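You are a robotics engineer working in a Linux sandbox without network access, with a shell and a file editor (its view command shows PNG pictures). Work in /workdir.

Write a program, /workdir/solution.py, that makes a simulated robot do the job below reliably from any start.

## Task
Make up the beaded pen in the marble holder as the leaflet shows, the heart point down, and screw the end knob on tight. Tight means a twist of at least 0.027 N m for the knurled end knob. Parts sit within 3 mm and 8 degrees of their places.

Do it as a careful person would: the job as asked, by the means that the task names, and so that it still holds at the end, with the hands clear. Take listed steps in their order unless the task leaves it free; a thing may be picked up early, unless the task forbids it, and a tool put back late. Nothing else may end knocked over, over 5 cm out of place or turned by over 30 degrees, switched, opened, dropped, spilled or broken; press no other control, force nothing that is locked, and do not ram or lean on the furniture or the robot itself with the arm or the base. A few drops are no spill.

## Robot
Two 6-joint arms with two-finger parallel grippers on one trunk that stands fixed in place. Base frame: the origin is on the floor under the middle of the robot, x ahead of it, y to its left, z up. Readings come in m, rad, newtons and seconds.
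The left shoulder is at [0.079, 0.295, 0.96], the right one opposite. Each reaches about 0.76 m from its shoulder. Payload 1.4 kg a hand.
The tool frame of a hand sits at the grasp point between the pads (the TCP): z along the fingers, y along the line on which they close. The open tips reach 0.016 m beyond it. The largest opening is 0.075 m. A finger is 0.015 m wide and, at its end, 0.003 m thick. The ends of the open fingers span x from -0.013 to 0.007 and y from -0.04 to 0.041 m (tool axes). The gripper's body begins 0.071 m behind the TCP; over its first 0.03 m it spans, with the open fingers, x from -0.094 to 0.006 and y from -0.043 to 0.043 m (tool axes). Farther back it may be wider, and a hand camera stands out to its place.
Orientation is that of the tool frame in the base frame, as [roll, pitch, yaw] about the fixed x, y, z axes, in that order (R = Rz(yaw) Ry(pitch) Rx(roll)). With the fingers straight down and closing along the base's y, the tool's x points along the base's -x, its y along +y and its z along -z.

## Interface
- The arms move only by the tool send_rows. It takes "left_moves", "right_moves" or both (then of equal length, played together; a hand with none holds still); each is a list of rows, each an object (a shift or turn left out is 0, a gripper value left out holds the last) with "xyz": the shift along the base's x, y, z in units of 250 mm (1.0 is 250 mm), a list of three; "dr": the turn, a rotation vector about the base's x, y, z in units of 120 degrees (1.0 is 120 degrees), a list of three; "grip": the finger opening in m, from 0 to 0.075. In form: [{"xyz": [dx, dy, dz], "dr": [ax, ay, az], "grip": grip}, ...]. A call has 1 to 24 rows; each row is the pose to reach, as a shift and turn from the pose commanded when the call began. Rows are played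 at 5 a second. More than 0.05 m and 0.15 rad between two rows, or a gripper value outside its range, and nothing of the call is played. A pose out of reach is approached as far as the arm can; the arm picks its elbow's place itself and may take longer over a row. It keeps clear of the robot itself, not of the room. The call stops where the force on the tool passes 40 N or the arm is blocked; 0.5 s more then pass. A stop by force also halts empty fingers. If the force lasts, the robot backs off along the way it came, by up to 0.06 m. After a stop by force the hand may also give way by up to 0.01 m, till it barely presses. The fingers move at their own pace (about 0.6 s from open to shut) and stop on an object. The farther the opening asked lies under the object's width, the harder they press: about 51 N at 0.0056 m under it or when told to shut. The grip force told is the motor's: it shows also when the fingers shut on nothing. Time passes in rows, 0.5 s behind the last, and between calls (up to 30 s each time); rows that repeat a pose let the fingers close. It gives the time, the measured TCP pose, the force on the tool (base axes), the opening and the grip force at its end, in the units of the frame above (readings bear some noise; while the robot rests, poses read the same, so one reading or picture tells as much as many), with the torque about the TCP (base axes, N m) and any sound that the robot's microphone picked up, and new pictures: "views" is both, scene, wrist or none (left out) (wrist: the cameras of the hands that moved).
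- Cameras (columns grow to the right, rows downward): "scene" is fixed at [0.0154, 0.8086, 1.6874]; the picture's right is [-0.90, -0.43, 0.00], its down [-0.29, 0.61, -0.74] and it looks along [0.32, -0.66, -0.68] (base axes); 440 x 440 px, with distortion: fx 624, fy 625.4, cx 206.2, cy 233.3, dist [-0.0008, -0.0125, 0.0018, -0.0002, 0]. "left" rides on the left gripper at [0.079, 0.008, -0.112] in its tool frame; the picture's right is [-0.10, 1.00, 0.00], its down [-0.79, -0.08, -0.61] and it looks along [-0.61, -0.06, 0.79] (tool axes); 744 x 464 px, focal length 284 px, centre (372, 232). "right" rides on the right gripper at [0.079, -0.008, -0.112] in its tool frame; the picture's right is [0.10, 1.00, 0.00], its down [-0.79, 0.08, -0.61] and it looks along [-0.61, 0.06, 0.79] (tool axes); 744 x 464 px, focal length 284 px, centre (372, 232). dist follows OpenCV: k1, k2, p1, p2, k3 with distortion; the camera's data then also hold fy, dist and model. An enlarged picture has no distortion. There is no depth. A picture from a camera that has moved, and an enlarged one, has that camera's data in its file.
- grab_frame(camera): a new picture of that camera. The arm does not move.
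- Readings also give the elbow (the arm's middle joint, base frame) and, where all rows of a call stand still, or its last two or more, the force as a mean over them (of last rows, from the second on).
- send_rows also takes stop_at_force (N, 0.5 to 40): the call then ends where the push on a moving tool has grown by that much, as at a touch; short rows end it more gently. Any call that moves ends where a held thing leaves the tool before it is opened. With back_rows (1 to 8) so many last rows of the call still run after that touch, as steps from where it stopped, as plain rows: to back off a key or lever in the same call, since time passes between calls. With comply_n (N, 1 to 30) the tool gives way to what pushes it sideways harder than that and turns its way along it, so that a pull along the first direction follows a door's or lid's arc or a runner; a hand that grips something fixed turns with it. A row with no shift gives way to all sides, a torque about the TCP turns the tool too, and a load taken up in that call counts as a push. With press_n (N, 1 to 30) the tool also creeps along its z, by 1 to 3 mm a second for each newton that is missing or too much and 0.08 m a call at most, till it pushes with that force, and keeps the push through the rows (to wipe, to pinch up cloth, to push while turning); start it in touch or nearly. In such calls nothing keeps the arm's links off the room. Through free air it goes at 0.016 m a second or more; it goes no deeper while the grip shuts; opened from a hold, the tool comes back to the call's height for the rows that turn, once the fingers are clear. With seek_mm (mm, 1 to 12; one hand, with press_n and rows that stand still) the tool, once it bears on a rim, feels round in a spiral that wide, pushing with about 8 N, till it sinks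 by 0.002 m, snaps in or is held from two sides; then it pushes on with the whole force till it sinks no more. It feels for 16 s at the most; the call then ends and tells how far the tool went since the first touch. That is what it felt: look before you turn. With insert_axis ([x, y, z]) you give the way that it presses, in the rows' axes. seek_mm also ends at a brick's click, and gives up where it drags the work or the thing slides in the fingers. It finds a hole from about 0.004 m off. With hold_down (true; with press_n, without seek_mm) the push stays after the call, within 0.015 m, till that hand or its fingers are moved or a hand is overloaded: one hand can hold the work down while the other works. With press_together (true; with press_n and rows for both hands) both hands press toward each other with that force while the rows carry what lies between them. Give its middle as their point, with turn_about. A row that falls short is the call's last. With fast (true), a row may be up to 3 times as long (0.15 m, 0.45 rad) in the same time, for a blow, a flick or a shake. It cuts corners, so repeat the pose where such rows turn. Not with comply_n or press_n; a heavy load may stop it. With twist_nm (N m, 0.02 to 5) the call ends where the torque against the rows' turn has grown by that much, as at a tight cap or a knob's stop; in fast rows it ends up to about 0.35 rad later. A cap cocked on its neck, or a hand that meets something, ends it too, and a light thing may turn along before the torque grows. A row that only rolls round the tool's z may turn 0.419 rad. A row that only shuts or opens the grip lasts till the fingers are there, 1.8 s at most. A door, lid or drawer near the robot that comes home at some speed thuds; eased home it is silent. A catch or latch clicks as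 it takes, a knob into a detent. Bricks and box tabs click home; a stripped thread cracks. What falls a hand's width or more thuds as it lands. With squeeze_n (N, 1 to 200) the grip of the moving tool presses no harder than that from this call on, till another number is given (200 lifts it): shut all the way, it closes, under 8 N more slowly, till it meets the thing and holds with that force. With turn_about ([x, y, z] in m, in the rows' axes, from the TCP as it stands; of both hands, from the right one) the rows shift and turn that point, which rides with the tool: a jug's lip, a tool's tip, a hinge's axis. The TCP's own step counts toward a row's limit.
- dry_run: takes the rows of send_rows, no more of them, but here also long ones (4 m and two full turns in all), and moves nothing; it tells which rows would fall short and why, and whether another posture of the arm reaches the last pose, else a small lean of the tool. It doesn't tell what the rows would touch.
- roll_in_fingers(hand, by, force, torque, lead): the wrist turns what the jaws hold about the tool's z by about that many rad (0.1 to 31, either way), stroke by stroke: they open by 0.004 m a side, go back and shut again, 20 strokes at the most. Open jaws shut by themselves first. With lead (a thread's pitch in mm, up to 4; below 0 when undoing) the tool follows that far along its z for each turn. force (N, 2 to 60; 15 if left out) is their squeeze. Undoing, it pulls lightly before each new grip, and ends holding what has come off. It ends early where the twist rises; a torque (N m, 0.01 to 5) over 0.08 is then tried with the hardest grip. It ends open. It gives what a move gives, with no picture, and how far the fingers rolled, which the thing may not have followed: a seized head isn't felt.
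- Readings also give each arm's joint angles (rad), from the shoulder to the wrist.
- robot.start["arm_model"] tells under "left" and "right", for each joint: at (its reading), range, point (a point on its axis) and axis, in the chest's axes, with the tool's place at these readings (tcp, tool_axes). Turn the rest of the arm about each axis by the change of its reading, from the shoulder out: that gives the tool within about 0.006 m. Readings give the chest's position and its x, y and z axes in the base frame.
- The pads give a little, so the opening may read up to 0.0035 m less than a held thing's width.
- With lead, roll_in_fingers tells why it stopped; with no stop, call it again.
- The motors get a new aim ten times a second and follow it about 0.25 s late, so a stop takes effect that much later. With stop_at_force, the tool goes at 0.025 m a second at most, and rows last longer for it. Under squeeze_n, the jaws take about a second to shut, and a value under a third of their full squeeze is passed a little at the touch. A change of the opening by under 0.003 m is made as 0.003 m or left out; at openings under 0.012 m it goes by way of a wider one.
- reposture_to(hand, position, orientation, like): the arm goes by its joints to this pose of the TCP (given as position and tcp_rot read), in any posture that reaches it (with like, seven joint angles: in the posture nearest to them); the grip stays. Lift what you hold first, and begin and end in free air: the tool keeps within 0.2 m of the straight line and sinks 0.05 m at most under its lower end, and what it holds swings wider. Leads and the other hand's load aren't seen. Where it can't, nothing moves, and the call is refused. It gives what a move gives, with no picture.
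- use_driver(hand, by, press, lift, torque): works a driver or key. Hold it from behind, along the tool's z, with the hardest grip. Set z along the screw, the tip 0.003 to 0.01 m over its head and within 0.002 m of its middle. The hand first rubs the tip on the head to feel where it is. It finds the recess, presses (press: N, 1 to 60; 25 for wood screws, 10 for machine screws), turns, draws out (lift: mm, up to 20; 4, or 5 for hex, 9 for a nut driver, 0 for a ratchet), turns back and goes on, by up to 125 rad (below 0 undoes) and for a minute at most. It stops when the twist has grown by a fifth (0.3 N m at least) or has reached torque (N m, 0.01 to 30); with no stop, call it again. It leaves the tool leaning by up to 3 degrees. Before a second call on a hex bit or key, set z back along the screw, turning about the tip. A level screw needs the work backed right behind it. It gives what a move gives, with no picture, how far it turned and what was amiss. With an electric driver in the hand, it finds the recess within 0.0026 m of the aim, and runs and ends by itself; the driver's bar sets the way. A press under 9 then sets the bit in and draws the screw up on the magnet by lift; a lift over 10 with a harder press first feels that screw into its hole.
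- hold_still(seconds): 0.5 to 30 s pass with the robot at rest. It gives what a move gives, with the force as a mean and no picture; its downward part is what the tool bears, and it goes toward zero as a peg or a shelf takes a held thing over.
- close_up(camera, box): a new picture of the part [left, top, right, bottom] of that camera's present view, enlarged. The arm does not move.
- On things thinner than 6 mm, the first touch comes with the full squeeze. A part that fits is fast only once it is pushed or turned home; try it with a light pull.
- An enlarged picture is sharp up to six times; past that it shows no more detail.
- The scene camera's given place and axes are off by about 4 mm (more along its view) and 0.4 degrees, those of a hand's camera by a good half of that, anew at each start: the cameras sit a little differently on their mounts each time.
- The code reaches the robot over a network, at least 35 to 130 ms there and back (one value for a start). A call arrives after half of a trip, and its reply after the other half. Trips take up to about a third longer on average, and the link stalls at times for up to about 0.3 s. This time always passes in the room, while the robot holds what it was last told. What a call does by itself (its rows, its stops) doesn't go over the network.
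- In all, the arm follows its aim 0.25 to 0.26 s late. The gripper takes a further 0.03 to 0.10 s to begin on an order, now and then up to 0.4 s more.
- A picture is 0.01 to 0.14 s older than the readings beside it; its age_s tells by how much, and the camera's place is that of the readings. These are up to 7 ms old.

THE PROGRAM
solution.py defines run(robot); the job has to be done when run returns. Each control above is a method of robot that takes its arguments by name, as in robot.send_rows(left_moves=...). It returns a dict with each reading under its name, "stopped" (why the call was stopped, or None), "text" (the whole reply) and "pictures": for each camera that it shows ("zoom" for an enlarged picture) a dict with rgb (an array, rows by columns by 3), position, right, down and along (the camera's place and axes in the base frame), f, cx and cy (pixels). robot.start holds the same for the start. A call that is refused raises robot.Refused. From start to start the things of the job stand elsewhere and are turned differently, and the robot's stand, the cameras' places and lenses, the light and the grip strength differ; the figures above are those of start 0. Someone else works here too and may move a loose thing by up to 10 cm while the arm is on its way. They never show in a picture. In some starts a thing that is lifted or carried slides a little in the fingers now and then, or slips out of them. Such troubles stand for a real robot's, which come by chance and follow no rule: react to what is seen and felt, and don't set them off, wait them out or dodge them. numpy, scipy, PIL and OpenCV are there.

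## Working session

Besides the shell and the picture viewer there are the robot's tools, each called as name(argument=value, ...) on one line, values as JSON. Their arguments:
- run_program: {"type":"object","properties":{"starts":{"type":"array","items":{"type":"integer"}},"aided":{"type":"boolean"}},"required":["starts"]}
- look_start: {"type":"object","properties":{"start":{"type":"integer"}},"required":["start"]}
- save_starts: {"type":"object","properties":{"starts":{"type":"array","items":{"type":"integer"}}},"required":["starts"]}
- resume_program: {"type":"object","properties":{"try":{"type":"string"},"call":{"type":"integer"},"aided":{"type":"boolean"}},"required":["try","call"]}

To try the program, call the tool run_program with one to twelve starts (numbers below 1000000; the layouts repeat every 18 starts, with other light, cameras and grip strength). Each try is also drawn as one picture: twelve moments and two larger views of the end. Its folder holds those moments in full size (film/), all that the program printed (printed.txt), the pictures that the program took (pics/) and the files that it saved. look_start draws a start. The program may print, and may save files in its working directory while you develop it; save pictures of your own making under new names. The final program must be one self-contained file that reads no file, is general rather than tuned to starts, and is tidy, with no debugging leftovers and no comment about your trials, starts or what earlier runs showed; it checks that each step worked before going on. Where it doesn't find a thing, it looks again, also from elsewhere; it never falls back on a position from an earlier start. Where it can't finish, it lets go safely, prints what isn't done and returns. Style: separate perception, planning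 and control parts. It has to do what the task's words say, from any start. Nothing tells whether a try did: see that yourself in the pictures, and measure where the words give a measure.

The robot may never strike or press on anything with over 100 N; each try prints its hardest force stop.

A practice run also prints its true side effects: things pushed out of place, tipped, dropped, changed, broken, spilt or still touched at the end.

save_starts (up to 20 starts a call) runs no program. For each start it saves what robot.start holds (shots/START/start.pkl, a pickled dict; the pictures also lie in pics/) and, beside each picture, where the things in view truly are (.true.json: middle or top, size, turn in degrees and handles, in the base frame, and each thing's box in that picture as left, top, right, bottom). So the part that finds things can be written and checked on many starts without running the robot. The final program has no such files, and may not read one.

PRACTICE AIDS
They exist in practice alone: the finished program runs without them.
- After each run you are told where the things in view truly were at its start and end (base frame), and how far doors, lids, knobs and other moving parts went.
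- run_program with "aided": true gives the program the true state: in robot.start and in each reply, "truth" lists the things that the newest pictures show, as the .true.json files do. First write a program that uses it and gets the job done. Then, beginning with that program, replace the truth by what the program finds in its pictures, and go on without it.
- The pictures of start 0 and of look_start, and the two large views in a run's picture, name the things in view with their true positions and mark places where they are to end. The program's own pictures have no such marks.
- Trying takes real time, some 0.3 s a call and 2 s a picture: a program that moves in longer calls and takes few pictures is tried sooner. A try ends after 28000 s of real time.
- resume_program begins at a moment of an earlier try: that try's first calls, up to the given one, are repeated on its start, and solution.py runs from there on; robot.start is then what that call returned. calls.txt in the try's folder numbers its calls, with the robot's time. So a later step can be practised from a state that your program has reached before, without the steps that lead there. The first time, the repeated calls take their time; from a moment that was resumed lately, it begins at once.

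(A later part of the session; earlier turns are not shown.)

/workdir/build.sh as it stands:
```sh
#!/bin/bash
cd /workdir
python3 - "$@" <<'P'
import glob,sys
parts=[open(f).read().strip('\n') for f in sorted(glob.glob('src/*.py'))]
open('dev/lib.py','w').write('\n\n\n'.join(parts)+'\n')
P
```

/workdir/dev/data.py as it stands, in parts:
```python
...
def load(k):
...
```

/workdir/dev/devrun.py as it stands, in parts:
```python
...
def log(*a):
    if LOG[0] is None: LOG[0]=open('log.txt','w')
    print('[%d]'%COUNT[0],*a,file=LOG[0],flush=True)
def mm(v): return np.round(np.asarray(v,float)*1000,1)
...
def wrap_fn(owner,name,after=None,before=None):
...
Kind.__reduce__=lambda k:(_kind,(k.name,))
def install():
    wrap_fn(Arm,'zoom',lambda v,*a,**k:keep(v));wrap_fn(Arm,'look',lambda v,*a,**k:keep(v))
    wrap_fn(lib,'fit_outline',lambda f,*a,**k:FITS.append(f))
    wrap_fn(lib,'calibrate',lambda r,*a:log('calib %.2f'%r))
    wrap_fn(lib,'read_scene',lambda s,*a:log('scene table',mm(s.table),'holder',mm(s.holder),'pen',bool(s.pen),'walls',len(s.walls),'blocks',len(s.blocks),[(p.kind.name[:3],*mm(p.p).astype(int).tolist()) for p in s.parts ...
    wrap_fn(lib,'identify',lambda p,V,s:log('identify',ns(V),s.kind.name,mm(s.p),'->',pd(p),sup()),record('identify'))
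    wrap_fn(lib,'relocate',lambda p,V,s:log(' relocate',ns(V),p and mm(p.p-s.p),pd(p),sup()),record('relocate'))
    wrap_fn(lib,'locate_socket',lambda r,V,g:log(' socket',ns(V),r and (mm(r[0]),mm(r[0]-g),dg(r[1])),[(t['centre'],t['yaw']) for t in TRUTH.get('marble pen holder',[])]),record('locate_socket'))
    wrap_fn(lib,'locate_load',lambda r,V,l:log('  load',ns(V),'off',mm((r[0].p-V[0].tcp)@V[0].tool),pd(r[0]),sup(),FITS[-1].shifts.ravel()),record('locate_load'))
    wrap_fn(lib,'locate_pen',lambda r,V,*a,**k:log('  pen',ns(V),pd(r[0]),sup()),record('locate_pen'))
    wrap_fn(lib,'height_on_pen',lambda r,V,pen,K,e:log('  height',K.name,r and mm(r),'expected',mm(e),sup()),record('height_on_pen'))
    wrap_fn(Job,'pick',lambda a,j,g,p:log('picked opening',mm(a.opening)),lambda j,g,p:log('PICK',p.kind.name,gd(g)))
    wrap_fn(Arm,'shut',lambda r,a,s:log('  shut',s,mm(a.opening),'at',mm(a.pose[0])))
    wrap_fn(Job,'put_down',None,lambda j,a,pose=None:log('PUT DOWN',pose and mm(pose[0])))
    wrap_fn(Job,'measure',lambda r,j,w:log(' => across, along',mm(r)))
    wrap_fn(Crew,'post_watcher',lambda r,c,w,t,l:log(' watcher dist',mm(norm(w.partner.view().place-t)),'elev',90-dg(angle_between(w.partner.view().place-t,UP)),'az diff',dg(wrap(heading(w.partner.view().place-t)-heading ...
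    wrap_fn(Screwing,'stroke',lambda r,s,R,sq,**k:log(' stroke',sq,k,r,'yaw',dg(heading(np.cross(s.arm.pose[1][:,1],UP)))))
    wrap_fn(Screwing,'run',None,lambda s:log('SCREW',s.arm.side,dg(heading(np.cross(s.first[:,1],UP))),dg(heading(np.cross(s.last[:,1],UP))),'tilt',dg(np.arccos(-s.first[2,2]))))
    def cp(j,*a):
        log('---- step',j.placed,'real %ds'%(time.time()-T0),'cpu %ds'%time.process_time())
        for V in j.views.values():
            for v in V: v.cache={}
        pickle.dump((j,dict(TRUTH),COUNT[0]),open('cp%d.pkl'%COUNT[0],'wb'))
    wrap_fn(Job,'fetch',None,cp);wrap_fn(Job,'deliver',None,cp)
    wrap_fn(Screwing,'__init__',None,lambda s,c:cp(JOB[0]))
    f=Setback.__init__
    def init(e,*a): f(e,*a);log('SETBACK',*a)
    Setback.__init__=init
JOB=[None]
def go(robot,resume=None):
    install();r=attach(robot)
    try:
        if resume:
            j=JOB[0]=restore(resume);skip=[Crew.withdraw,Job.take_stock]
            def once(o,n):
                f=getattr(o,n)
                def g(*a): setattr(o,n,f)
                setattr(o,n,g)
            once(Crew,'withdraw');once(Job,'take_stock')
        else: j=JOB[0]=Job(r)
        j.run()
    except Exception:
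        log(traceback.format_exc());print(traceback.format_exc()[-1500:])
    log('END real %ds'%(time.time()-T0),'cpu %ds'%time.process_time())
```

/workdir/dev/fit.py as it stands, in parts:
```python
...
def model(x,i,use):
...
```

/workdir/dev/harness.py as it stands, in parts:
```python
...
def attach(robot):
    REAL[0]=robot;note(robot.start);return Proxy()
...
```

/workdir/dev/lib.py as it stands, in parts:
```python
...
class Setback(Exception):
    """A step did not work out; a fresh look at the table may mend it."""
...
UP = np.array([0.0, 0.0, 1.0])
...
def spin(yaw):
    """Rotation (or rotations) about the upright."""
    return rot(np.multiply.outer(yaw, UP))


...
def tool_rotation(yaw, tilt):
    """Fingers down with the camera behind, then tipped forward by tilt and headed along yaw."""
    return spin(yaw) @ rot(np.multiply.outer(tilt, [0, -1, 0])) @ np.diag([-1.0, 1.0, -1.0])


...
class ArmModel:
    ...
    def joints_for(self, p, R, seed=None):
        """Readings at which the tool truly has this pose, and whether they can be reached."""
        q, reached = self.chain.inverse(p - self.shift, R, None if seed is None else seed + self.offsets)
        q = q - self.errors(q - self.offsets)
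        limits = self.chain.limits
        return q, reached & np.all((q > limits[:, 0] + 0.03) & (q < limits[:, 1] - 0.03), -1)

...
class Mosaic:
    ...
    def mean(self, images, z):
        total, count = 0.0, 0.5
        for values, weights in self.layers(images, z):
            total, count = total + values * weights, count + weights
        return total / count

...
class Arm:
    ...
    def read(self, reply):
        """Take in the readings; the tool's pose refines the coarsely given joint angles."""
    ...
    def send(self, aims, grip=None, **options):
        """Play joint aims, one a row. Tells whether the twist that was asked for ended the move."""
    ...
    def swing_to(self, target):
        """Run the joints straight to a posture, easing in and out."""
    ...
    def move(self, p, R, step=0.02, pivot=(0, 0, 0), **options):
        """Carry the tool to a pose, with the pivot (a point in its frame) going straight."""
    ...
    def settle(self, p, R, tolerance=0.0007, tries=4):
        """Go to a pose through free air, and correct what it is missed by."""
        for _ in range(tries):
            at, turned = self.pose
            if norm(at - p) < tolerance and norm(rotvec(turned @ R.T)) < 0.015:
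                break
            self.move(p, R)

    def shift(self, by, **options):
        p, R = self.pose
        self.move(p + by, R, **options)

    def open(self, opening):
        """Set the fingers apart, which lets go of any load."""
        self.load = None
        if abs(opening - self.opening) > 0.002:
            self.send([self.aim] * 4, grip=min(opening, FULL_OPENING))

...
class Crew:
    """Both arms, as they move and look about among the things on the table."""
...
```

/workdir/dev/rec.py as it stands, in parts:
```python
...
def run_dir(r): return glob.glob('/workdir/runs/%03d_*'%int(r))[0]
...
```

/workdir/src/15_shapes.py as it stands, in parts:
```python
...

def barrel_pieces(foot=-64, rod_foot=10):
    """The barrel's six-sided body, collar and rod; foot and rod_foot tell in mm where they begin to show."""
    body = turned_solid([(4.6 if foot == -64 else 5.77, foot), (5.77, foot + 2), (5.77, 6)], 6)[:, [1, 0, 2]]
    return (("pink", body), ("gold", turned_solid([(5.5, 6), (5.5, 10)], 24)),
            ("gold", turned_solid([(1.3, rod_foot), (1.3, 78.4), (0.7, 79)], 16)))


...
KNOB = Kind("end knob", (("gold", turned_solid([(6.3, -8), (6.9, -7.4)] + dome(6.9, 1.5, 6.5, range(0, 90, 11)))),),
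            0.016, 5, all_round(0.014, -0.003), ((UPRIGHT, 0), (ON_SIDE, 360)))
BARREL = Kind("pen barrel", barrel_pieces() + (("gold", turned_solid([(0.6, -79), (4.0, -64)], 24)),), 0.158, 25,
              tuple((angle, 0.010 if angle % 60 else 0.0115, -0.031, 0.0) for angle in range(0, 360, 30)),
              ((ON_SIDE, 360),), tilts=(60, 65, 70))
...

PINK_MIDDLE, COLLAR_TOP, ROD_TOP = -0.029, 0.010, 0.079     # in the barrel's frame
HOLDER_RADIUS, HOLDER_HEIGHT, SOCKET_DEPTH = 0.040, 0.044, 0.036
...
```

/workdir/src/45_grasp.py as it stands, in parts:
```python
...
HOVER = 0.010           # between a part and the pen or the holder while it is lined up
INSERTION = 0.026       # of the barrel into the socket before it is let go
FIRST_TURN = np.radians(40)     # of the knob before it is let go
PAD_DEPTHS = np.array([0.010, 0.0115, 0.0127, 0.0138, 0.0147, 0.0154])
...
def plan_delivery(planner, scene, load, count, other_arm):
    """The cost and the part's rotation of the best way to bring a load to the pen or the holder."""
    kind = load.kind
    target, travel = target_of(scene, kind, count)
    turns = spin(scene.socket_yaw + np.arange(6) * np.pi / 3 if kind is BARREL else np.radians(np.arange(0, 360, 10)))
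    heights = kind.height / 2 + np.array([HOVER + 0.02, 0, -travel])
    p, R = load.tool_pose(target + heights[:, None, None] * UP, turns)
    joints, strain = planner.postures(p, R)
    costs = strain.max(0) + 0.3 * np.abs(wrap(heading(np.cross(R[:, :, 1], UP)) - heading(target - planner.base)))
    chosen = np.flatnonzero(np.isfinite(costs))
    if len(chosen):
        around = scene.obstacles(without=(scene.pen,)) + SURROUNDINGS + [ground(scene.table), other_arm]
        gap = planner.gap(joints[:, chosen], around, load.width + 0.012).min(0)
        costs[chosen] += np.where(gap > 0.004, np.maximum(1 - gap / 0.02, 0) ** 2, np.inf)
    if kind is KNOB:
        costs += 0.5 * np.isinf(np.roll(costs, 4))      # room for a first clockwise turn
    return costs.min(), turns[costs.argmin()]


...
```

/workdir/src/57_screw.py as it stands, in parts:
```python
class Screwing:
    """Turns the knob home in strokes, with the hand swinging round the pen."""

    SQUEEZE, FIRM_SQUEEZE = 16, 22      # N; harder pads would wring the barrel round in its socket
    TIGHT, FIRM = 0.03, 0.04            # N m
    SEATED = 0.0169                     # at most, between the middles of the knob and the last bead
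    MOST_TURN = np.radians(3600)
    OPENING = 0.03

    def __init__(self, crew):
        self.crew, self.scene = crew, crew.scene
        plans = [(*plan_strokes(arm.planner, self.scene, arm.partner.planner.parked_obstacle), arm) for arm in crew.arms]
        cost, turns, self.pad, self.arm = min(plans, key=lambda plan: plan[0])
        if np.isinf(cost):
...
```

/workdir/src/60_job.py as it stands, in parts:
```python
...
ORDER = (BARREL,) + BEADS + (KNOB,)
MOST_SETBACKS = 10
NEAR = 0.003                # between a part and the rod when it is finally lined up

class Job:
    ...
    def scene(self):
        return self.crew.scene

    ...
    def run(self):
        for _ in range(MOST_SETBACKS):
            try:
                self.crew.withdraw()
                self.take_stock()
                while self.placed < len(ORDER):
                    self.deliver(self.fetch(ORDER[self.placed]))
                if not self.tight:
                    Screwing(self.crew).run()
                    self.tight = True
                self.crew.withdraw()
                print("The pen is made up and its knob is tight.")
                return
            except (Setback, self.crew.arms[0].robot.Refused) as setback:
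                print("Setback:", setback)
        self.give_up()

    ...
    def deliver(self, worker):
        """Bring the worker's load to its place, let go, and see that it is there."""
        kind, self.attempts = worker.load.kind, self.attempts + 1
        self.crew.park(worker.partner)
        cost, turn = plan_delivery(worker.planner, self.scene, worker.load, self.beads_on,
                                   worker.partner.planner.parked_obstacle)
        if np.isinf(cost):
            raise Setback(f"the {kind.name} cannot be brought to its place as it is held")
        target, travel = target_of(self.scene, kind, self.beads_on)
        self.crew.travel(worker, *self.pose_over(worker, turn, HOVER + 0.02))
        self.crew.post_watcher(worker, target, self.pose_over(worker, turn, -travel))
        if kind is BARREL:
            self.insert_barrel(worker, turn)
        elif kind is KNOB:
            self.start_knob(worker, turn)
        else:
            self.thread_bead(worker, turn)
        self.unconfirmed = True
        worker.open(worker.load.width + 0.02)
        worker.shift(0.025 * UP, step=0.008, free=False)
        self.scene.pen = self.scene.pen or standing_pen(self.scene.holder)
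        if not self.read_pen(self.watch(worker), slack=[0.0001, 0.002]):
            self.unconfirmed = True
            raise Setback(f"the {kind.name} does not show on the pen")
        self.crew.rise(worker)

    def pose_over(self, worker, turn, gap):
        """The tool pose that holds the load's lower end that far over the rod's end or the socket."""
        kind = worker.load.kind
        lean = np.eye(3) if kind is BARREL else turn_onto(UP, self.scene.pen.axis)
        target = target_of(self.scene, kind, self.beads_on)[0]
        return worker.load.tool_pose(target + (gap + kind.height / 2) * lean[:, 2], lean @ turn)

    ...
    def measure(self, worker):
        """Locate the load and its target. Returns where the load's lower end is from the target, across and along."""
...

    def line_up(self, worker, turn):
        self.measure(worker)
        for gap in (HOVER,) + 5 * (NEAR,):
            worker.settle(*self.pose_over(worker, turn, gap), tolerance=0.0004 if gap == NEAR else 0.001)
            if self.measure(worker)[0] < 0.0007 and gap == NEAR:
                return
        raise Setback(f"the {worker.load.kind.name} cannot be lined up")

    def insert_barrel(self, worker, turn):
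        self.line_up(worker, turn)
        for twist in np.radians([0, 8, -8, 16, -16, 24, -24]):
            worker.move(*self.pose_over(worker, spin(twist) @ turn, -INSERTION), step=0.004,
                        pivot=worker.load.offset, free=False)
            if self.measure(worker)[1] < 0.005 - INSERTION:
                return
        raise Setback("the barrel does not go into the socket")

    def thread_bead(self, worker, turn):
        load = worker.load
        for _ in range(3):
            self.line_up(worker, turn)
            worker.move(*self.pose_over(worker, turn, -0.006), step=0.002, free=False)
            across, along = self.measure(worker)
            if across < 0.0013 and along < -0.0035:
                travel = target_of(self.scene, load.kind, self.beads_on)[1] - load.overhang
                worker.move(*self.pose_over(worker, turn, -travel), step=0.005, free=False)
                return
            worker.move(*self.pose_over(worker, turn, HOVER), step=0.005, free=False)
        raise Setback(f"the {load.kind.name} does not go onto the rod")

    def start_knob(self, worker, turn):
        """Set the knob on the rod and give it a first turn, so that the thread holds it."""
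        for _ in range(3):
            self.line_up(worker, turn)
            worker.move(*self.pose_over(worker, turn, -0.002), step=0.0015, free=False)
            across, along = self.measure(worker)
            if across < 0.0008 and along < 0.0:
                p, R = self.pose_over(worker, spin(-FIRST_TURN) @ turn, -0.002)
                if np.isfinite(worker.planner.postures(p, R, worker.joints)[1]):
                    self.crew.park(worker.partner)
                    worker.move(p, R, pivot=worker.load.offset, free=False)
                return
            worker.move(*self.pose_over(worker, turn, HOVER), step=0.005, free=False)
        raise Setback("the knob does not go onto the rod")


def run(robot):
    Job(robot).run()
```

```bash
cd /workdir && cat > dev/ed.py <<'E'
def sub(f,a,b,n=1):
    f='/workdir/src/'+f if '/' not in f else f
    s=open(f).read();assert s.count(a)>=1,(f,a);open(f,'w').write(s.replace(a,b) if n==0 else s.replace(a,b,n))
def between(f,a,b,new):
    f='/workdir/src/'+f if '/' not in f else f
    s=open(f).read();i=s.index(a);j=len(s) if b is None else s.index(b,i);open(f,'w').write(s[:i]+new+s[j:])
E
python3 - <<'E'
import sys;sys.path.insert(0,'dev')
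from ed import *
f='15_shapes.py'
sub(f,'rod_foot=10','rod_foot=9');sub(f,'(5.77, 6)], 6)','(5.77, 5)], 6)');sub(f,'[(5.5, 6), (5.5, 10)]','[(5.5, 5), (5.5, 9)]');sub(f,'-0.029, 0.010, 0.079','-0.0295, 0.009, 0.079')
f='45_grasp.py'
sub(f,'FIRST_TURN = np.radians(40)     # of the knob before it is let go','FIRST_TURN = np.radians(30)     # of the knob before it is let go')
sub(f,'''        costs += 0.5 * np.isinf(np.roll(costs, 4))      # room for a first clockwise turn''','''        costs = np.maximum(costs, np.roll(costs, round(np.degrees(FIRST_TURN) / 10)))''')
f='60_job.py'
sub(f,'NEAR = 0.003 ','NEAR = 0.004 ')
sub(f,'''self.pose_over(worker, turn, -travel))
        if kind is BARREL''','''self.pose_over(worker, spin(-FIRST_TURN * (kind is KNOB)) @ turn, -travel))
        if kind is BARREL''')
between(f,'    def line_up','    def insert_barrel','''    def line_up(self, worker, turn):
        """Bring the load's lower end right over its target, or just onto it."""
        self.measure(worker)
        for gap in (HOVER,) + 6 * (NEAR,):
            worker.settle(*self.pose_over(worker, turn, gap), tolerance=0.0004 if gap == NEAR else 0.001)
            across, along = self.measure(worker)
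            if across < 0.0007 and gap == NEAR or across < 0.0015 and along < 0.001:
                return
        raise Setback(f"the {worker.load.kind.name} cannot be lined up")

''')
between(f,'    def start_knob','def run(robot)','''    def start_knob(self, worker, turn):
        """Set the knob on the rod, try the thread with a light pull, and give it a first turn."""
        for _ in range(3):
            self.line_up(worker, turn)
            standing = self.scene.pen
            worker.move(*self.pose_over(worker, turn, -0.001), step=0.0015, free=False)
            worker.shift(0.006 * UP, step=0.002, free=False)
            if self.measure(worker)[1] < 0.002 and self.scene.pen.p[2] > standing.p[2] + 0.002:
                self.scene.pen = standing
                for R in (turn, spin(-FIRST_TURN) @ turn):
                    worker.move(*self.pose_over(worker, R, 0.0), step=0.002, pivot=worker.load.offset, free=False)
                return
        raise Setback("the knob does not go onto the rod")


''')
sub(f,'''                if not self.tight:
                    Screwing(self.crew).run()
                    self.tight = True
''','''                self.tighten()
''')
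sub(f,'''def run(robot)''','''    def tighten(self):
        if not self.tight:
            self.placed, self.unconfirmed = len(ORDER) - 1, True        # after a setback the knob is looked for again
            Screwing(self.crew).run()
            self.placed, self.unconfirmed, self.tight = len(ORDER), False, True


def run(robot)''')
sub(f,'''onto the rod")


    def tighten''','''onto the rod")

    def tighten''')
sub('57_screw.py','SEATED = 0.0169 ','SEATED = 0.0180 ')
f='/workdir/dev/devrun.py'
sub(f,"def install():\n",'''SENDS=[]
def install():
    def bs(a,aims,grip=None,**o): a._b=(a.motors.copy(),a.joints.copy(),a.aim.copy(),a.lag.state.copy())
    wrap_fn(Arm,'send',lambda r,a,aims,grip=None,**o:SENDS.append((COUNT[0],a.side,*a._b,np.array(aims),a.motors.copy(),a.joints.copy(),grip,o,getattr(a,'_path',None))) or setattr(a,'_path',None),bs)
    wrap_fn(Arm,'follow',None,lambda a,path,free=True,**o:setattr(a,'_path',(np.array(path),free)))
''')
sub(f,"    log('END real","    pickle.dump(SENDS,open('sends.pkl','wb'))\n    log('END real")
sub(f,"def go(robot,resume=None):\n","def go(robot,resume=None,setbacks=3):\n    lib.MOST_SETBACKS=setbacks\n")
sub(f,"    print('[%d]'%COUNT[0],*a,","    print('[%d]'%COUNT[0],*[__import__('re').sub(r'array|np.float64|\\.0(?=\\D)','',str(round(x,2) if isinstance(x,float) else x)).replace('  ',' ') for x in a],")
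E
./build.sh; cat > solution.py <<'E'
import sys
sys.path.insert(0,'/workdir/dev')
import devrun
def run(robot):
    devrun.go(robot,'/workdir/runs/026_start3/cp325.pkl',1)
E
ls runs/026_start3/cp*
```

```text
runs/026_start3/cp107.pkl
runs/026_start3/cp143.pkl
runs/026_start3/cp156.pkl
runs/026_start3/cp195.pkl
runs/026_start3/cp221.pkl
runs/026_start3/cp272.pkl
runs/026_start3/cp293.pkl
runs/026_start3/cp325.pkl
runs/026_start3/cp342.pkl
runs/026_start3/cp375.pkl
runs/026_start3/cp386.pkl
runs/026_start3/cp45.pkl
runs/026_start3/cp500.pkl
runs/026_start3/cp626.pkl
runs/026_start3/cp63.pkl
runs/026_start3/cp677.pkl
runs/026_start3/cp725.pkl
runs/026_start3/cp771.pkl
runs/026_start3/cp819.pkl
runs/026_start3/cp868.pkl
runs/026_start3/cp88.pkl
runs/026_start3/cp919.pkl
```

resume_program(try="026_start3", call=325, aided=true)

```text
start 3: the program ran to its end; ended at 1232 s after 271 calls; force stops 0; side effects: none; picture: runs/027_start3/film.png
truly, at the start (base frame, m): marble pen holder middle [0.486, 0.095, 0.762], turned 9.0 degrees; pen barrel middle [0.421, 0.284, 0.761], turned 95.0 degrees; purple bead middle [0.57, -0.102, 0.747], turned 118.0 degrees; gold spacer middle [0.469, 0.174, 0.744], turned -113.0 degrees; heart bead middle [0.574, 0.023, 0.75], turned 65.0 degrees; gold spacer middle [0.398, 0.009, 0.744], turned 2.0 degrees; green bead middle [0.365, 0.039, 0.747], turned -165.0 degrees; knurled end knob middle [0.497, 0.216, 0.748], turned 128.0 degrees; washi dispenser middle [0.487, -0.22, 0.78], turned -90.0 degrees; bead board middle [0.485, -0.06, 0.748], turned -90.0 degrees; pen rest middle [0.419, 0.313, 0.75], turned -85.0 degrees
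truly, at the end (base frame, m): marble pen holder middle [0.486, 0.096, 0.762], turned 9.0 degrees; pen barrel middle [0.486, 0.096, 0.827], turned -58.0 degrees; purple bead middle [0.486, 0.096, 0.843], turned 148.0 degrees; gold spacer middle [0.486, 0.095, 0.854], turned -156.0 degrees; heart bead middle [0.486, 0.095, 0.868], turned 24.0 degrees; gold spacer middle [0.486, 0.095, 0.882], turned 2.0 degrees; green bead middle [0.486, 0.095, 0.893], turned -154.0 degrees; knurled end knob middle [0.486, 0.095, 0.91], turned 126.0 degrees; pen rest middle [0.419, 0.313, 0.75], turned -85.0 degrees; purple washi roll middle [0.454, -0.523, 0.767], turned 0.0 degrees; green washi roll middle [0.454, -0.578, 0.767], turned 0.0 degrees; roll rest middle [0.455, -0.55, 0.745], turned -90.0 degrees; washi dispenser middle [0.487, -0.22, 0.78], turned -90.0 degrees; pink washi roll middle [0.544, -0.523, 0.767], turned 0.0 degrees; roll rest middle [0.545, -0.55, 0.745], turned -90.0 degrees; wooden spindle middle [0.499, -0.669, 0.76], turned 0.0 degrees
The pen is made up and its knob is tight.
```

```bash
cd /workdir; grep -v "  load\|  pen" runs/027_start3/log.txt | cut -c1-150 | sed -n '8,200p' | awk '{ if ($2=="shut" && $3==16) {s=$4" "$6$7$8$9} else if ($2=="stroke") {print $1,$3,$(NF-2),$NF,s} else print }' | tail -62; grep "  pen" runs/027_start3/log.txt | tail -8 | cut -c1-170
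```

```text
[350]  => across, along [0.7 9.1]
[353]  => across, along [0.6 4.2]
[356]  => across, along [ 0.4 -6.1]
[361]  height green bead 66.3 expected 66.0 [0.91, 0.73]
[362] ---- step 6 real 226s cpu 6s
[362] PICK end knob l yaw -14 tilt 25 lean 0 hold 24 w14 o26 gz11.1 c0.23
[368]  relocate [276, 278, 368] [ 0.9 -0.4 -0.6] end knob [495.1 220.2 741.1] ax[-0. 0.] yaw0 T-off [-1.9 4.2 -6.9] yaw 128 tilt 0 [0.92, 0.95, 1]
[374]  shut 5 13.4 at [492. 220.6 752.1]
[375] picked opening 13.4
[375] ---- step 6 real 236s cpu 6s
[378]  watcher dist 297.5 elev 8.7 az diff 62.4 worker yaw -14.8
[380]  => across, along [ 1.1 33.8]
[385]  => across, along [ 0.6 10.7]
[391]  => across, along [1.7 4.6]
[397]  => across, along [0.2 0. ]
[401]  => across, along [ 3.6 12.8]
[403]  => across, along [ 3.7 13. ]
[409]  => across, along [1.2 8.9]
[415]  => across, along [0.5 2.5]
[419]  => across, along [0. 0.2]
[425]  height end knob 86.2 expected 85.0 [0.9, 0.81]
[426] ---- step 6 real 291s cpu 14s
[426] SCREW left 24.8 -75.2 tilt 20.0
[433]  height end knob 85.1 expected 85.0 [0.76, 0.86]
[433]  height green bead 65.9 expected 66.0 [0.68, 0.7]
[440] 16 False -75.0 13.2 [479.2103.1919.7]
[445] 16 False -75.1 12.7 [479.99.2919.4]
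[451] 16 False -75.1 13.0 [478.5100.1918.5]
[458] 16 False -74.9 13.2 [478.299.8916.9]
[465] 16 False -75.2 13.2 [478.100.1918.6]
[471] 16 False -75.1 13.2 [479.1100.2918.9]
[476] 16 False -75.1 13.2 [479.5100.918.7]
[480]  height end knob 84.1 expected 85.1 [0.74, 0.8]
[480]  height green bead 65.9 expected 66.0 [0.69, 0.63]
[486] 16 False -74.9 13.0 [479.399.9917.6]
[493] 16 False -75.0 13.0 [479.499.1918.5]
[498] 16 False -75.1 13.2 [480.1100.7917.7]
[503] 16 False -75.3 13.2 [479.599.7917.6]
[508] 16 False -74.9 13.2 [479.799.1917.8]
[513] 16 False -74.9 13.2 [479.999.9918.7]
[518] 16 False -75.0 13.0 [479.7100.7917.7]
[522]  height end knob 83.3 expected 84.1 [0.71, 0.8]
[522]  height green bead 65.9 expected 66.0 [0.73, 0.68]
[527] 16 False -75.0 13.0 [481.399.916.6]
[532] 16 False -75.1 13.2 [479.799.8916.9]
[537] 16 False -75.1 13.2 [480.299.8916.7]
[542] 16 False -75.2 13.2 [479.699.5917.]
[547] 16 False -75.1 13.0 [479.698.7916.9]
[552] 16 False -75.0 12.7 [479.999.7916.9]
[557] 16 False -75.0 13.2 [480.799.8916.2]
[561]  height end knob 82.8 expected 83.3 [0.74, 0.83]
[561]  height green bead 65.9 expected 66.0 [0.71, 0.65]
[567] 16 False -75.1 13.2 [480.99.2914.8]
[573] 16 True 15.6 13.0 [479.599.5915.2]
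[579] 16 True 16.7 13.0 [479.698.8915.5]
[583]  height end knob 81.7 expected 82.8 [0.7, 0.69]
[583]  height green bead 65.9 expected 66.0 [0.58, 0.59]
[588]  shut 22 13.0 at [480.9 99.1 919.4]
[590] 22 True 12.5 13.0 [479.698.8915.5]
[594]  height end knob 82.3 expected 81.7 [0.74, 0.81]
[594]  height green bead 65.9 expected 66.0 [0.7, 0.62]
[596] END real 570s cpu 20s
[419]  pen [418, 419] pen barrel [485.2 98.8 822.4] ax[-0.4 0.7] yaw0 T-off [ 0.2 2.8 -8.6] yaw -50 tilt 2 [0.65, 0.71]
[425]  pen [424, 425] pen barrel [481.5 99. 821.6] ax[0.5 1.5] yaw0 T-off [-4.5 2. -5.4] yaw -53 tilt 1 [0.63, 0.71]
[433]  pen [431, 433] pen barrel [480.5 101.5 823.9] ax[0.3 1.3] yaw0 T-off [-5.5 4.5 -3.1] yaw -53 tilt 1 [0.64, 0.64]
[480]  pen [478, 480] pen barrel [480.9 100.5 824. ] ax[-0.2 -0.2] yaw0 T-off [-4.1 4.5 -3. ] yaw -54 tilt 1 [0.64, 0.61]
[522]  pen [520, 522] pen barrel [481.5 99.9 823.8] ax[ 0.1 -0.1] yaw0 T-off [-4.5 3.9 -3.2] yaw -57 tilt 0 [0.63, 0.63]
[561]  pen [559, 561] pen barrel [481.6 99.3 823.2] ax[0.1 0.1] yaw0 T-off [-4.4 4.3 -3.8] yaw -57 tilt 0 [0.61, 0.67]
[583]  pen [581, 583] pen barrel [481.3 100. 825.1] ax[0.1 0.3] yaw0 T-off [-4.7 4. -1.9] yaw -57 tilt 0 [0.66, 0.6]
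[594]  pen [592, 594] pen barrel [481.8 99.1 823.9] ax[0.3 0.2] yaw0 T-off [-4.2 3.1 -3.1] yaw -58 tilt 0 [0.61, 0.62]
```

```bash
cd /workdir && cat > dev/an1.py <<'E'
from rec import *
S=pickle.load(open(run_dir(sys.argv[1])+'/sends.pkl','rb'));lo,hi=map(int,sys.argv[2:4])
np.set_printoptions(formatter={'float':lambda x:'%5.1f'%x})
for n,side,m0,j0,a0,st,aims,m1,j1,grip,o,path in S:
    if path is None or not lo<=n<=hi: continue
    P,free=path;want=P[-1]-j0
    if np.abs(want).max()>0.2: print(n,'big');continue
    print(n,side[0],'F' if free else 'c','want',want*1e3,'miss',(j1-P[-1])*1e3,'lag',(aims[-2]-m1)*1e3)
print(st.T*1e3)
E
python3 dev/an1.py 27 376 420
```

```text
376 big
377 big
378 big
381 l F want [ -0.7  -9.0 112.0 -115.6   1.2  -5.7] miss [  0.7  -2.8   8.6  -7.5  -1.2   0.6] lag [ -0.9 -11.5   4.8 -10.8   6.0  -5.9]
382 l F want [ -0.7   2.8  -8.6   7.5   1.2  -0.6] miss [  0.7  -2.7   6.9  -3.7  -1.2   0.1] lag [  0.7  12.7 -11.7   2.4   6.9  -0.2]
383 l F want [ -0.7   2.7  -6.9   3.7   1.2  -0.1] miss [  0.7  -2.7   1.6  -1.1  -0.6   0.1] lag [  1.3  15.5 -12.3   3.0   7.1  -0.2]
386 l F want [ -2.1  11.8   5.5  -7.1  -3.0   0.1] miss [  0.9   0.6  -5.1  -0.7  -4.0  -0.1] lag [ -4.3  13.6   9.0  -9.7  -4.3  -0.3]
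387 l F want [ -0.9  -0.6   5.1   0.7   4.0   0.1] miss [ -1.4   0.6   7.9  -3.7  -0.5  -0.1] lag [ -2.9   1.0  -0.3   0.6   7.4  -0.7]
388 l F want [  1.4  -0.6  -7.9   3.7   0.5   0.1] miss [ -0.1   0.6  -3.5   2.4  -0.5  -0.0] lag [  4.6   1.1  -9.8   0.3   0.3  -1.5]
389 l F want [  0.1  -0.6   3.5  -2.4   0.5   0.0] miss [ -0.1   0.9  -3.7   2.1  -0.5  -0.0] lag [  0.4   0.1   7.6 -13.0   0.8  -0.5]
392 l F want [ -7.4  -6.9  13.5  -8.5 -13.1  -1.9] miss [  2.1   2.4   8.8 -10.5   5.3   2.1] lag [ -5.4 -13.1  -2.7  -1.8  -9.6  -9.3]
393 l F want [ -2.1  -2.4  -8.8  10.5  -5.3  -2.1] miss [  2.0   2.2   7.0  -4.7   3.8  -3.0] lag [ -6.9 -14.9 -20.6   9.6 -12.3  -5.9]
394 l F want [ -2.0  -2.2  -7.0   4.7  -3.8   3.0] miss [ -0.1   2.2   4.4   0.6  -1.0  -1.4] lag [ -6.0 -16.4 -22.8   7.5  -9.8   4.8]
395 l F want [  0.1  -2.2  -4.4  -0.6   1.0   1.4] miss [ -0.1   2.2  -4.0  10.7  -1.0   1.9] lag [  0.5 -17.8 -16.9  -9.6   6.5   2.7]
398 l c want [  3.8 -23.9  48.1 -48.7   8.2  -1.1] miss [ -1.7   2.1  -9.0  11.8  -1.7  -0.8] lag [  4.7 -18.8   7.6 -16.3   7.5  -6.6]
399 l c want [  0.0  -3.1 -19.3  22.5   0.0   0.0] miss [ -0.0  -5.5  -2.5  -2.6  -0.0  -0.6] lag [ -0.8 -11.2 -16.1  10.3  -2.2  -0.7]
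404 l F want [ -4.1  70.3 -111.9  93.4  -8.1  -0.7] miss [ -1.8  -4.8  -5.2   2.5  -2.5   0.7] lag [ -4.2  14.5 -13.5   5.3  -7.0  -2.2]
405 l F want [  1.8   4.8   5.2  -2.5   2.5  -0.7] miss [  0.1  -1.2  -4.2   2.0   1.2   0.7] lag [  4.3  15.2   6.6  -8.3   6.3  -2.8]
406 l F want [ -0.1   1.2   4.2  -2.0  -1.2  -0.7] miss [  0.1   3.6  -0.9  -0.4   1.2   0.7] lag [ -0.3  11.1   6.6  -7.5  -9.0  -2.8]
407 l F want [ -0.1  -3.6   0.9   0.4  -1.2  -0.7] miss [  0.1   3.3   0.8  -0.6  -2.7   0.5] lag [ -0.8 -18.4   5.4  -0.2  -5.8  -1.8]
410 l F want [ -0.4  -1.4  22.1 -22.4   4.4  -1.5] miss [  0.4  -5.9   2.9   0.0  -0.6  -1.1] lag [ -0.5 -11.9   2.9  -7.7   7.8  -6.3]
411 l F want [ -0.4   5.9  -2.9  -0.0   0.6   1.1] miss [  0.4  -5.5   2.4   0.0  -0.1   1.1] lag [ -0.8  19.8 -17.0  -0.8  -1.3   3.1]
412 l F want [ -0.4   5.5  -2.4  -0.0   0.1  -1.1] miss [  0.4   5.2  -6.5   0.9  -0.1  -1.8] lag [  1.3  12.9  -9.8  -2.7  -1.1  -4.9]
413 l F want [ -0.4  -5.2   6.5  -0.9   0.1   1.8] miss [  0.4   0.6   2.5  -1.7  -0.1   0.3] lag [ -0.8 -15.0   3.2  -6.0  -0.7   3.6]
416 l c want [ -1.4   4.3   6.7 -10.1  -3.1   0.0] miss [  1.4  -3.7   2.0  -2.3   3.1   0.5] lag [ -6.1  18.5   2.1  -4.2 -10.0  -2.2]
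417 l c want [  0.0  -2.3 -20.2  22.6   0.0   0.0] miss [ -0.0   1.3   5.1  -2.8  -0.6  -0.0] lag [  1.5 -16.1 -18.3   9.0   2.8  -1.2]
420 l c want [ -1.1   2.4  14.9 -20.1  -1.2  -0.8] miss [ -0.8   0.9  -4.0   5.8  -0.5   0.8] lag [ -3.6  14.0   8.1 -12.2  -6.3  -2.1]
[[ -0.2 -11.7  16.5 -15.8   0.0  -5.2]
 [  4.5  20.5   8.8   5.3   6.6   5.1]]
```

```bash
cd /workdir && cat > solution.py <<'E'
import sys
sys.path.insert(0,'/workdir/dev')
from harness import *
def run(robot):
    r=attach(robot);c=Crew(r);L=c.arms[0];rng=np.random.default_rng(0)
    q0=L.model.joints_for(np.array([0.46,0.12,0.96]),tool_rotation(-0.3,0.43))[0];L.swing_to(q0)
    band=np.array([4,16,11,6,6,6])*1e-3;out=[]
    def go(tag,aims):
        m=L.motors.copy();L.send(list(aims));out.append((tag,np.array(aims)-q0,m-q0,L.motors-q0))
    for k in list(range(0,24))+list(range(24,-24,-1))+list(range(-24,24)): go('A',[q0+0.13*k*band])
    for name,sh in(('one',[1]),('lin4',np.arange(1,5)/4),('lin12',np.arange(1,13)/12),('exp',np.r_[1-0.7**np.arange(1,12),1])):
        for rep in range(5):
            t=q0+rng.uniform(-.01,.01,6)
            for s in(1,-1):
                a=L.aim;b=t+s*(band+0.012)*np.array([1,1,1,-1,1,1]);go(name,a+np.outer(sh,b-a))
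    for rep in range(8):
        t=q0+rng.uniform(-.01,.01,6)
        amp=np.repeat(np.linspace(1.9,0.7,11)*(-1)**np.arange(11),2)
        go('deg',list(t+np.outer(amp,band))+[t,t])
    pickle.dump(out,open('out.pkl','wb'))
E
```

```text
(no output)
```

run_program(starts=[3], aided=true)

```text
start 3: the program ran to its end; ended at 226 s after 169 calls; force stops 0; side effects: none; picture: runs/028_start3/film.png
truly, at the start (base frame, m): marble pen holder middle [0.486, 0.095, 0.762], turned 9.0 degrees; pen barrel middle [0.421, 0.284, 0.761], turned 95.0 degrees; purple bead middle [0.57, -0.102, 0.747], turned 118.0 degrees; gold spacer middle [0.469, 0.174, 0.744], turned -113.0 degrees; heart bead middle [0.574, 0.023, 0.75], turned 65.0 degrees; gold spacer middle [0.398, 0.009, 0.744], turned 2.0 degrees; green bead middle [0.365, 0.039, 0.747], turned -165.0 degrees; knurled end knob middle [0.497, 0.216, 0.748], turned 128.0 degrees; washi dispenser middle [0.487, -0.22, 0.78], turned -90.0 degrees; bead board middle [0.485, -0.06, 0.748], turned -90.0 degrees; pen rest middle [0.419, 0.313, 0.75], turned -85.0 degrees
truly, at the end (base frame, m): marble pen holder middle [0.486, 0.095, 0.762], turned 9.0 degrees; pen barrel middle [0.421, 0.284, 0.761], turned 95.0 degrees; purple bead middle [0.57, -0.102, 0.747], turned 118.0 degrees; gold spacer middle [0.469, 0.174, 0.744], turned -113.0 degrees; heart bead middle [0.574, 0.023, 0.75], turned 65.0 degrees; gold spacer middle [0.398, 0.009, 0.744], turned 2.0 degrees; green bead middle [0.365, 0.039, 0.747], turned -165.0 degrees; knurled end knob middle [0.497, 0.216, 0.748], turned 128.0 degrees; leaflet middle [0.704, 0.09, 0.883], turned -90.0 degrees; bead board middle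 [0.485, -0.06, 0.748], turned -90.0 degrees; pen rest middle [0.419, 0.313, 0.75], turned -85.0 degrees; washi dispenser middle [0.487, -0.22, 0.78], turned -90.0 degrees
```

```bash
cd /workdir && python3 - <<'E'
import pickle,numpy as np,cv2,glob
np.set_printoptions(formatter={'float':lambda x:'%5.1f'%x},linewidth=200)
O=pickle.load(open(sorted(glob.glob('runs/*/out.pkl'))[-1],'rb'))
A=[o for o in O if o[0]=='A'];aim=np.array([o[1][-1] for o in A])*1e3;m=np.array([o[3] for o in A])*1e3
im=np.full((900,1300,3),255,np.uint8)
for j in range(6):
    s=65/np.abs(aim[:,j]).max();y0=75+150*j
    for arr,col in((aim[:,j],(200,200,200)),(m[:,j],(255,0,0)),(aim[:,j]-m[:,j],(0,0,255))):
        P=np.column_stack([10+np.arange(len(arr))*10.5,y0-arr*s]).astype(np.int32);cv2.polylines(im,[P],False,col,1,cv2.LINE_AA)
        for p in P: cv2.circle(im,tuple(p),2,col,-1)
    cv2.line(im,(0,y0),(1300,y0),(0,0,0));cv2.putText(im,'j%d max %.0f'%(j,65/s),(5,y0+50),0,0.5,(0,0,0))
cv2.imwrite('a.png',im)
for t in('one','lin4','lin12','exp'):
    L=np.array([o[1][-1]-o[3] for o in O if o[0]==t])*1e3
    print(t,'+',L[2::2].mean(0),L[2::2].std(0),'-',L[1::2].mean(0),L[1::2].std(0))
L=np.array([o[1][-1]-o[3] for o in O if o[0]=='deg'])*1e3;print('deg',L.mean(0),L.std(0))
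E
```

```text
one + [  3.1  14.9   9.1  -6.3   5.6   3.0] [  0.5   3.5   3.0   3.5   2.0   2.2] - [ -6.3 -17.2 -11.7   3.8  -6.1  -7.0] [  1.4   2.5   6.6   2.8   2.0   2.6]
lin4 + [  3.8  14.4   3.5  -6.1   7.4   5.2] [  1.4   1.2   3.1   3.9   2.1   1.9] - [ -4.6 -15.5  -7.2   3.9  -7.4  -6.1] [  0.8   2.4   3.7   2.3   2.6   2.4]
lin12 + [  4.3  14.4   2.4  -4.1   7.5   3.5] [  1.4   1.6   2.2   1.8   3.0   2.5] - [ -5.6 -16.9  -7.9   3.9  -9.2  -5.4] [  1.3   1.3   3.7   3.3   1.1   1.9]
exp + [  3.6  11.2   1.0  -2.7   6.6   4.8] [  1.1   1.4   0.8   1.6   1.0   0.6] - [ -4.6 -14.1  -8.1   3.5  -7.8  -5.8] [  1.6   3.4   0.8   1.8   3.2   2.6]
deg [ -0.2  -1.4  -3.3   0.5   0.6  -1.9] [  1.0   1.8   1.5   1.3   2.0   1.9]
```

View /workdir/a.png

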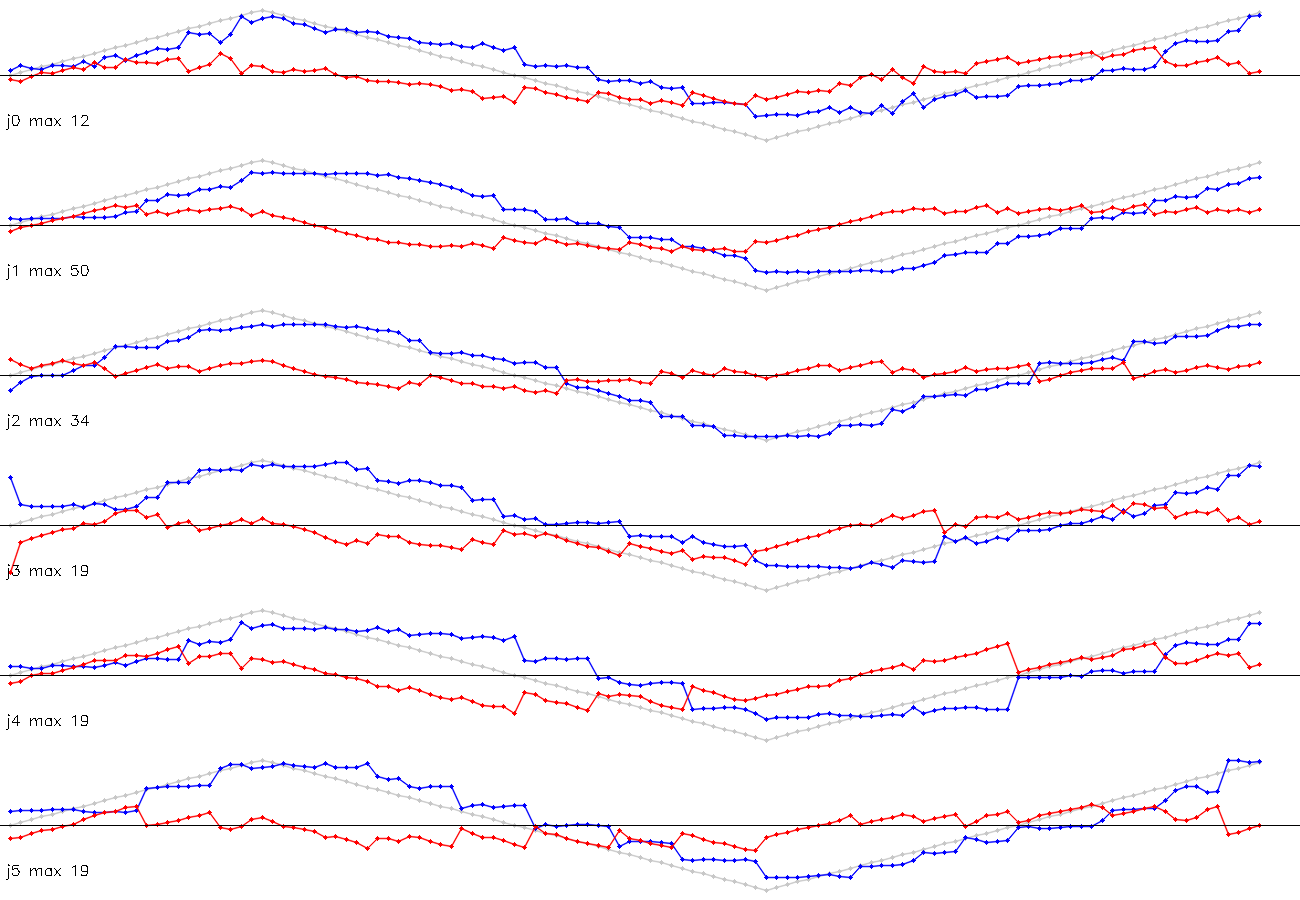

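```bash
cd /workdir && sed -n '/^\[380/,/^\[425/p' runs/027_start3/log.txt | cut -c1-190; S=0.66 C=3 python3 dev/rec.py 27 391 397 401 390 396 400
```

```text
[380]  load [379, 380] off [ 0.2 0. 11.5] end knob [480.3 98.7 940.9] ax[-1.  0.2] yaw0 T-off [ 0.3 3.7 -5.1] yaw 129 tilt 1 [1, 0.5] [0. 0. 7.1 7.2]
[380]  pen [379, 380] pen barrel [483.3 98.9 820.1] ax[-1.8 0.3] yaw0 T-off [-0.7 2.9 -6.9] yaw -51 tilt 2 [0.71, 0.49]
[380]  => across, along [ 1.1 33.8]
[385]  load [384, 385] off [-0.6 -0.2 12.8] end knob [481.2 98.6 917.1] ax[-1.9 0.4] yaw0 T-off [ 1.2 2.6 -5.9] yaw 128 tilt 2 [0.97, 0.77] [-0.1 -0.  7.6 10.9]
[385]  pen [384, 385] pen barrel [483.2 98.7 819.4] ax[-1.3 0.3] yaw0 T-off [-0.8 2.7 -7.6] yaw -51 tilt 2 [0.73, 0.66]
[385]  => across, along [ 0.6 10.7]
[391]  load [390, 391] off [-1.1 -0.2 13.9] end knob [482.5 98.7 910.2] ax[-1.5 0.4] yaw0 T-off [ 1.5 2.7 -6.8] yaw 128 tilt 1 [0.97, 0.57] [-0. -0.1 10.2 13.5]
[391]  pen [390, 391] pen barrel [484.  98.7 818.6] ax[-1.3 1. ] yaw0 T-off [-0.  2.7 -8.4] yaw -51 tilt 2 [0.65, 0.63]
[391]  => across, along [1.7 4.6]
[397]  load [396, 397] off [-1.1 -0.3 14.2] end knob [480.4 100.7 908.8] ax[-0.7 0.9] yaw0 T-off [ 1.4 1.7 -7.2] yaw 129 tilt 3 [0.97, 0.67] [-0.1 -0. 11.2 12.9]
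[397]  pen [396, 397] pen barrel [483.3 98.9 821.8] ax[-2.1 1.1] yaw0 T-off [ 0.3 1.9 -8.2] yaw -51 tilt 3 [0.68, 0.75]
[397]  => across, along [0.2 0. ]
[401]  load [400, 401] off [-1.6 -0.2 15. ] end knob [482. 100.5 917.9] ax[-2.6 1.3] yaw0 T-off [ 3.  2.5 -7.1] yaw 129 tilt 6 [1, 0.69] [ 0. -0. 11.1 13.8]
[401]  pen [400, 401] pen barrel [485.9 98.4 818.1] ax[-0.  0.4] yaw0 T-off [ 0.9 2.4 -8.9] yaw -51 tilt 1 [0.66, 0.67]
[401]  => across, along [ 3.6 12.8]
[403]  load [402, 403] off [-1.9 -0.3 15.4] end knob [482.4 100.3 917.6] ax[-2.8 1.4] yaw0 T-off [ 3.4 2.3 -8.4] yaw 129 tilt 6 [1, 0.83] [-0. -0. 12. 14.3]
[403]  pen [402, 403] pen barrel [486.3 98.3 817.7] ax[-0.  0.5] yaw0 T-off [ 1.3 2.3 -9.3] yaw -51 tilt 1 [0.63, 0.64]
[403]  => across, along [ 3.7 13. ]
[409]  load [408, 409] off [-1.7 -0.3 15.1] end knob [485.6 98.8 913.1] ax[0.1 0.6] yaw0 T-off [ 2.6 2.8 -8.9] yaw 129 tilt 3 [1, 0.83] [-0. -0. 10.1 15.7]
[409]  pen [408, 409] pen barrel [485.9 99.2 817.3] ax[-0.1 0.4] yaw0 T-off [ 0.9 3.2 -9.7] yaw -51 tilt 1 [0.61, 0.68]
[409]  => across, along [1.2 8.9]
[415]  load [414, 415] off [-1.4 -0.3 14.8] end knob [485.1 99.8 907.5] ax[-0.  0.5] yaw0 T-off [ 2.1 2.8 -7.5] yaw 129 tilt 2 [0.91, 0.65] [-0. -0.  9.7 14.3]
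[415]  pen [414, 415] pen barrel [485.4 98.8 818. ] ax[0.1 0.6] yaw0 T-off [ 0.4 2.8 -9. ] yaw -51 tilt 1 [0.62, 0.7]
[415]  => across, along [0.5 2.5]
[419]  load [418, 419] off [-1.3 -0.3 14.5] end knob [484.6 99.8 909.5] ax[0.2 0.5] yaw0 T-off [ 1.6 1.8 -7.5] yaw 130 tilt 2 [0.94, 0.62] [-0. -0. 10.6 14.1]
[419]  pen [418, 419] pen barrel [485.2 98.8 822.4] ax[-0.4 0.7] yaw0 T-off [ 0.2 2.8 -8.6] yaw -50 tilt 2 [0.65, 0.71]
[419]  => across, along [0. 0.2]
[425]  pen [424, 425] pen barrel [481.5 99. 821.6] ax[0.5 1.5] yaw0 T-off [-4.5 2. -5.4] yaw -53 tilt 1 [0.63, 0.71]
```

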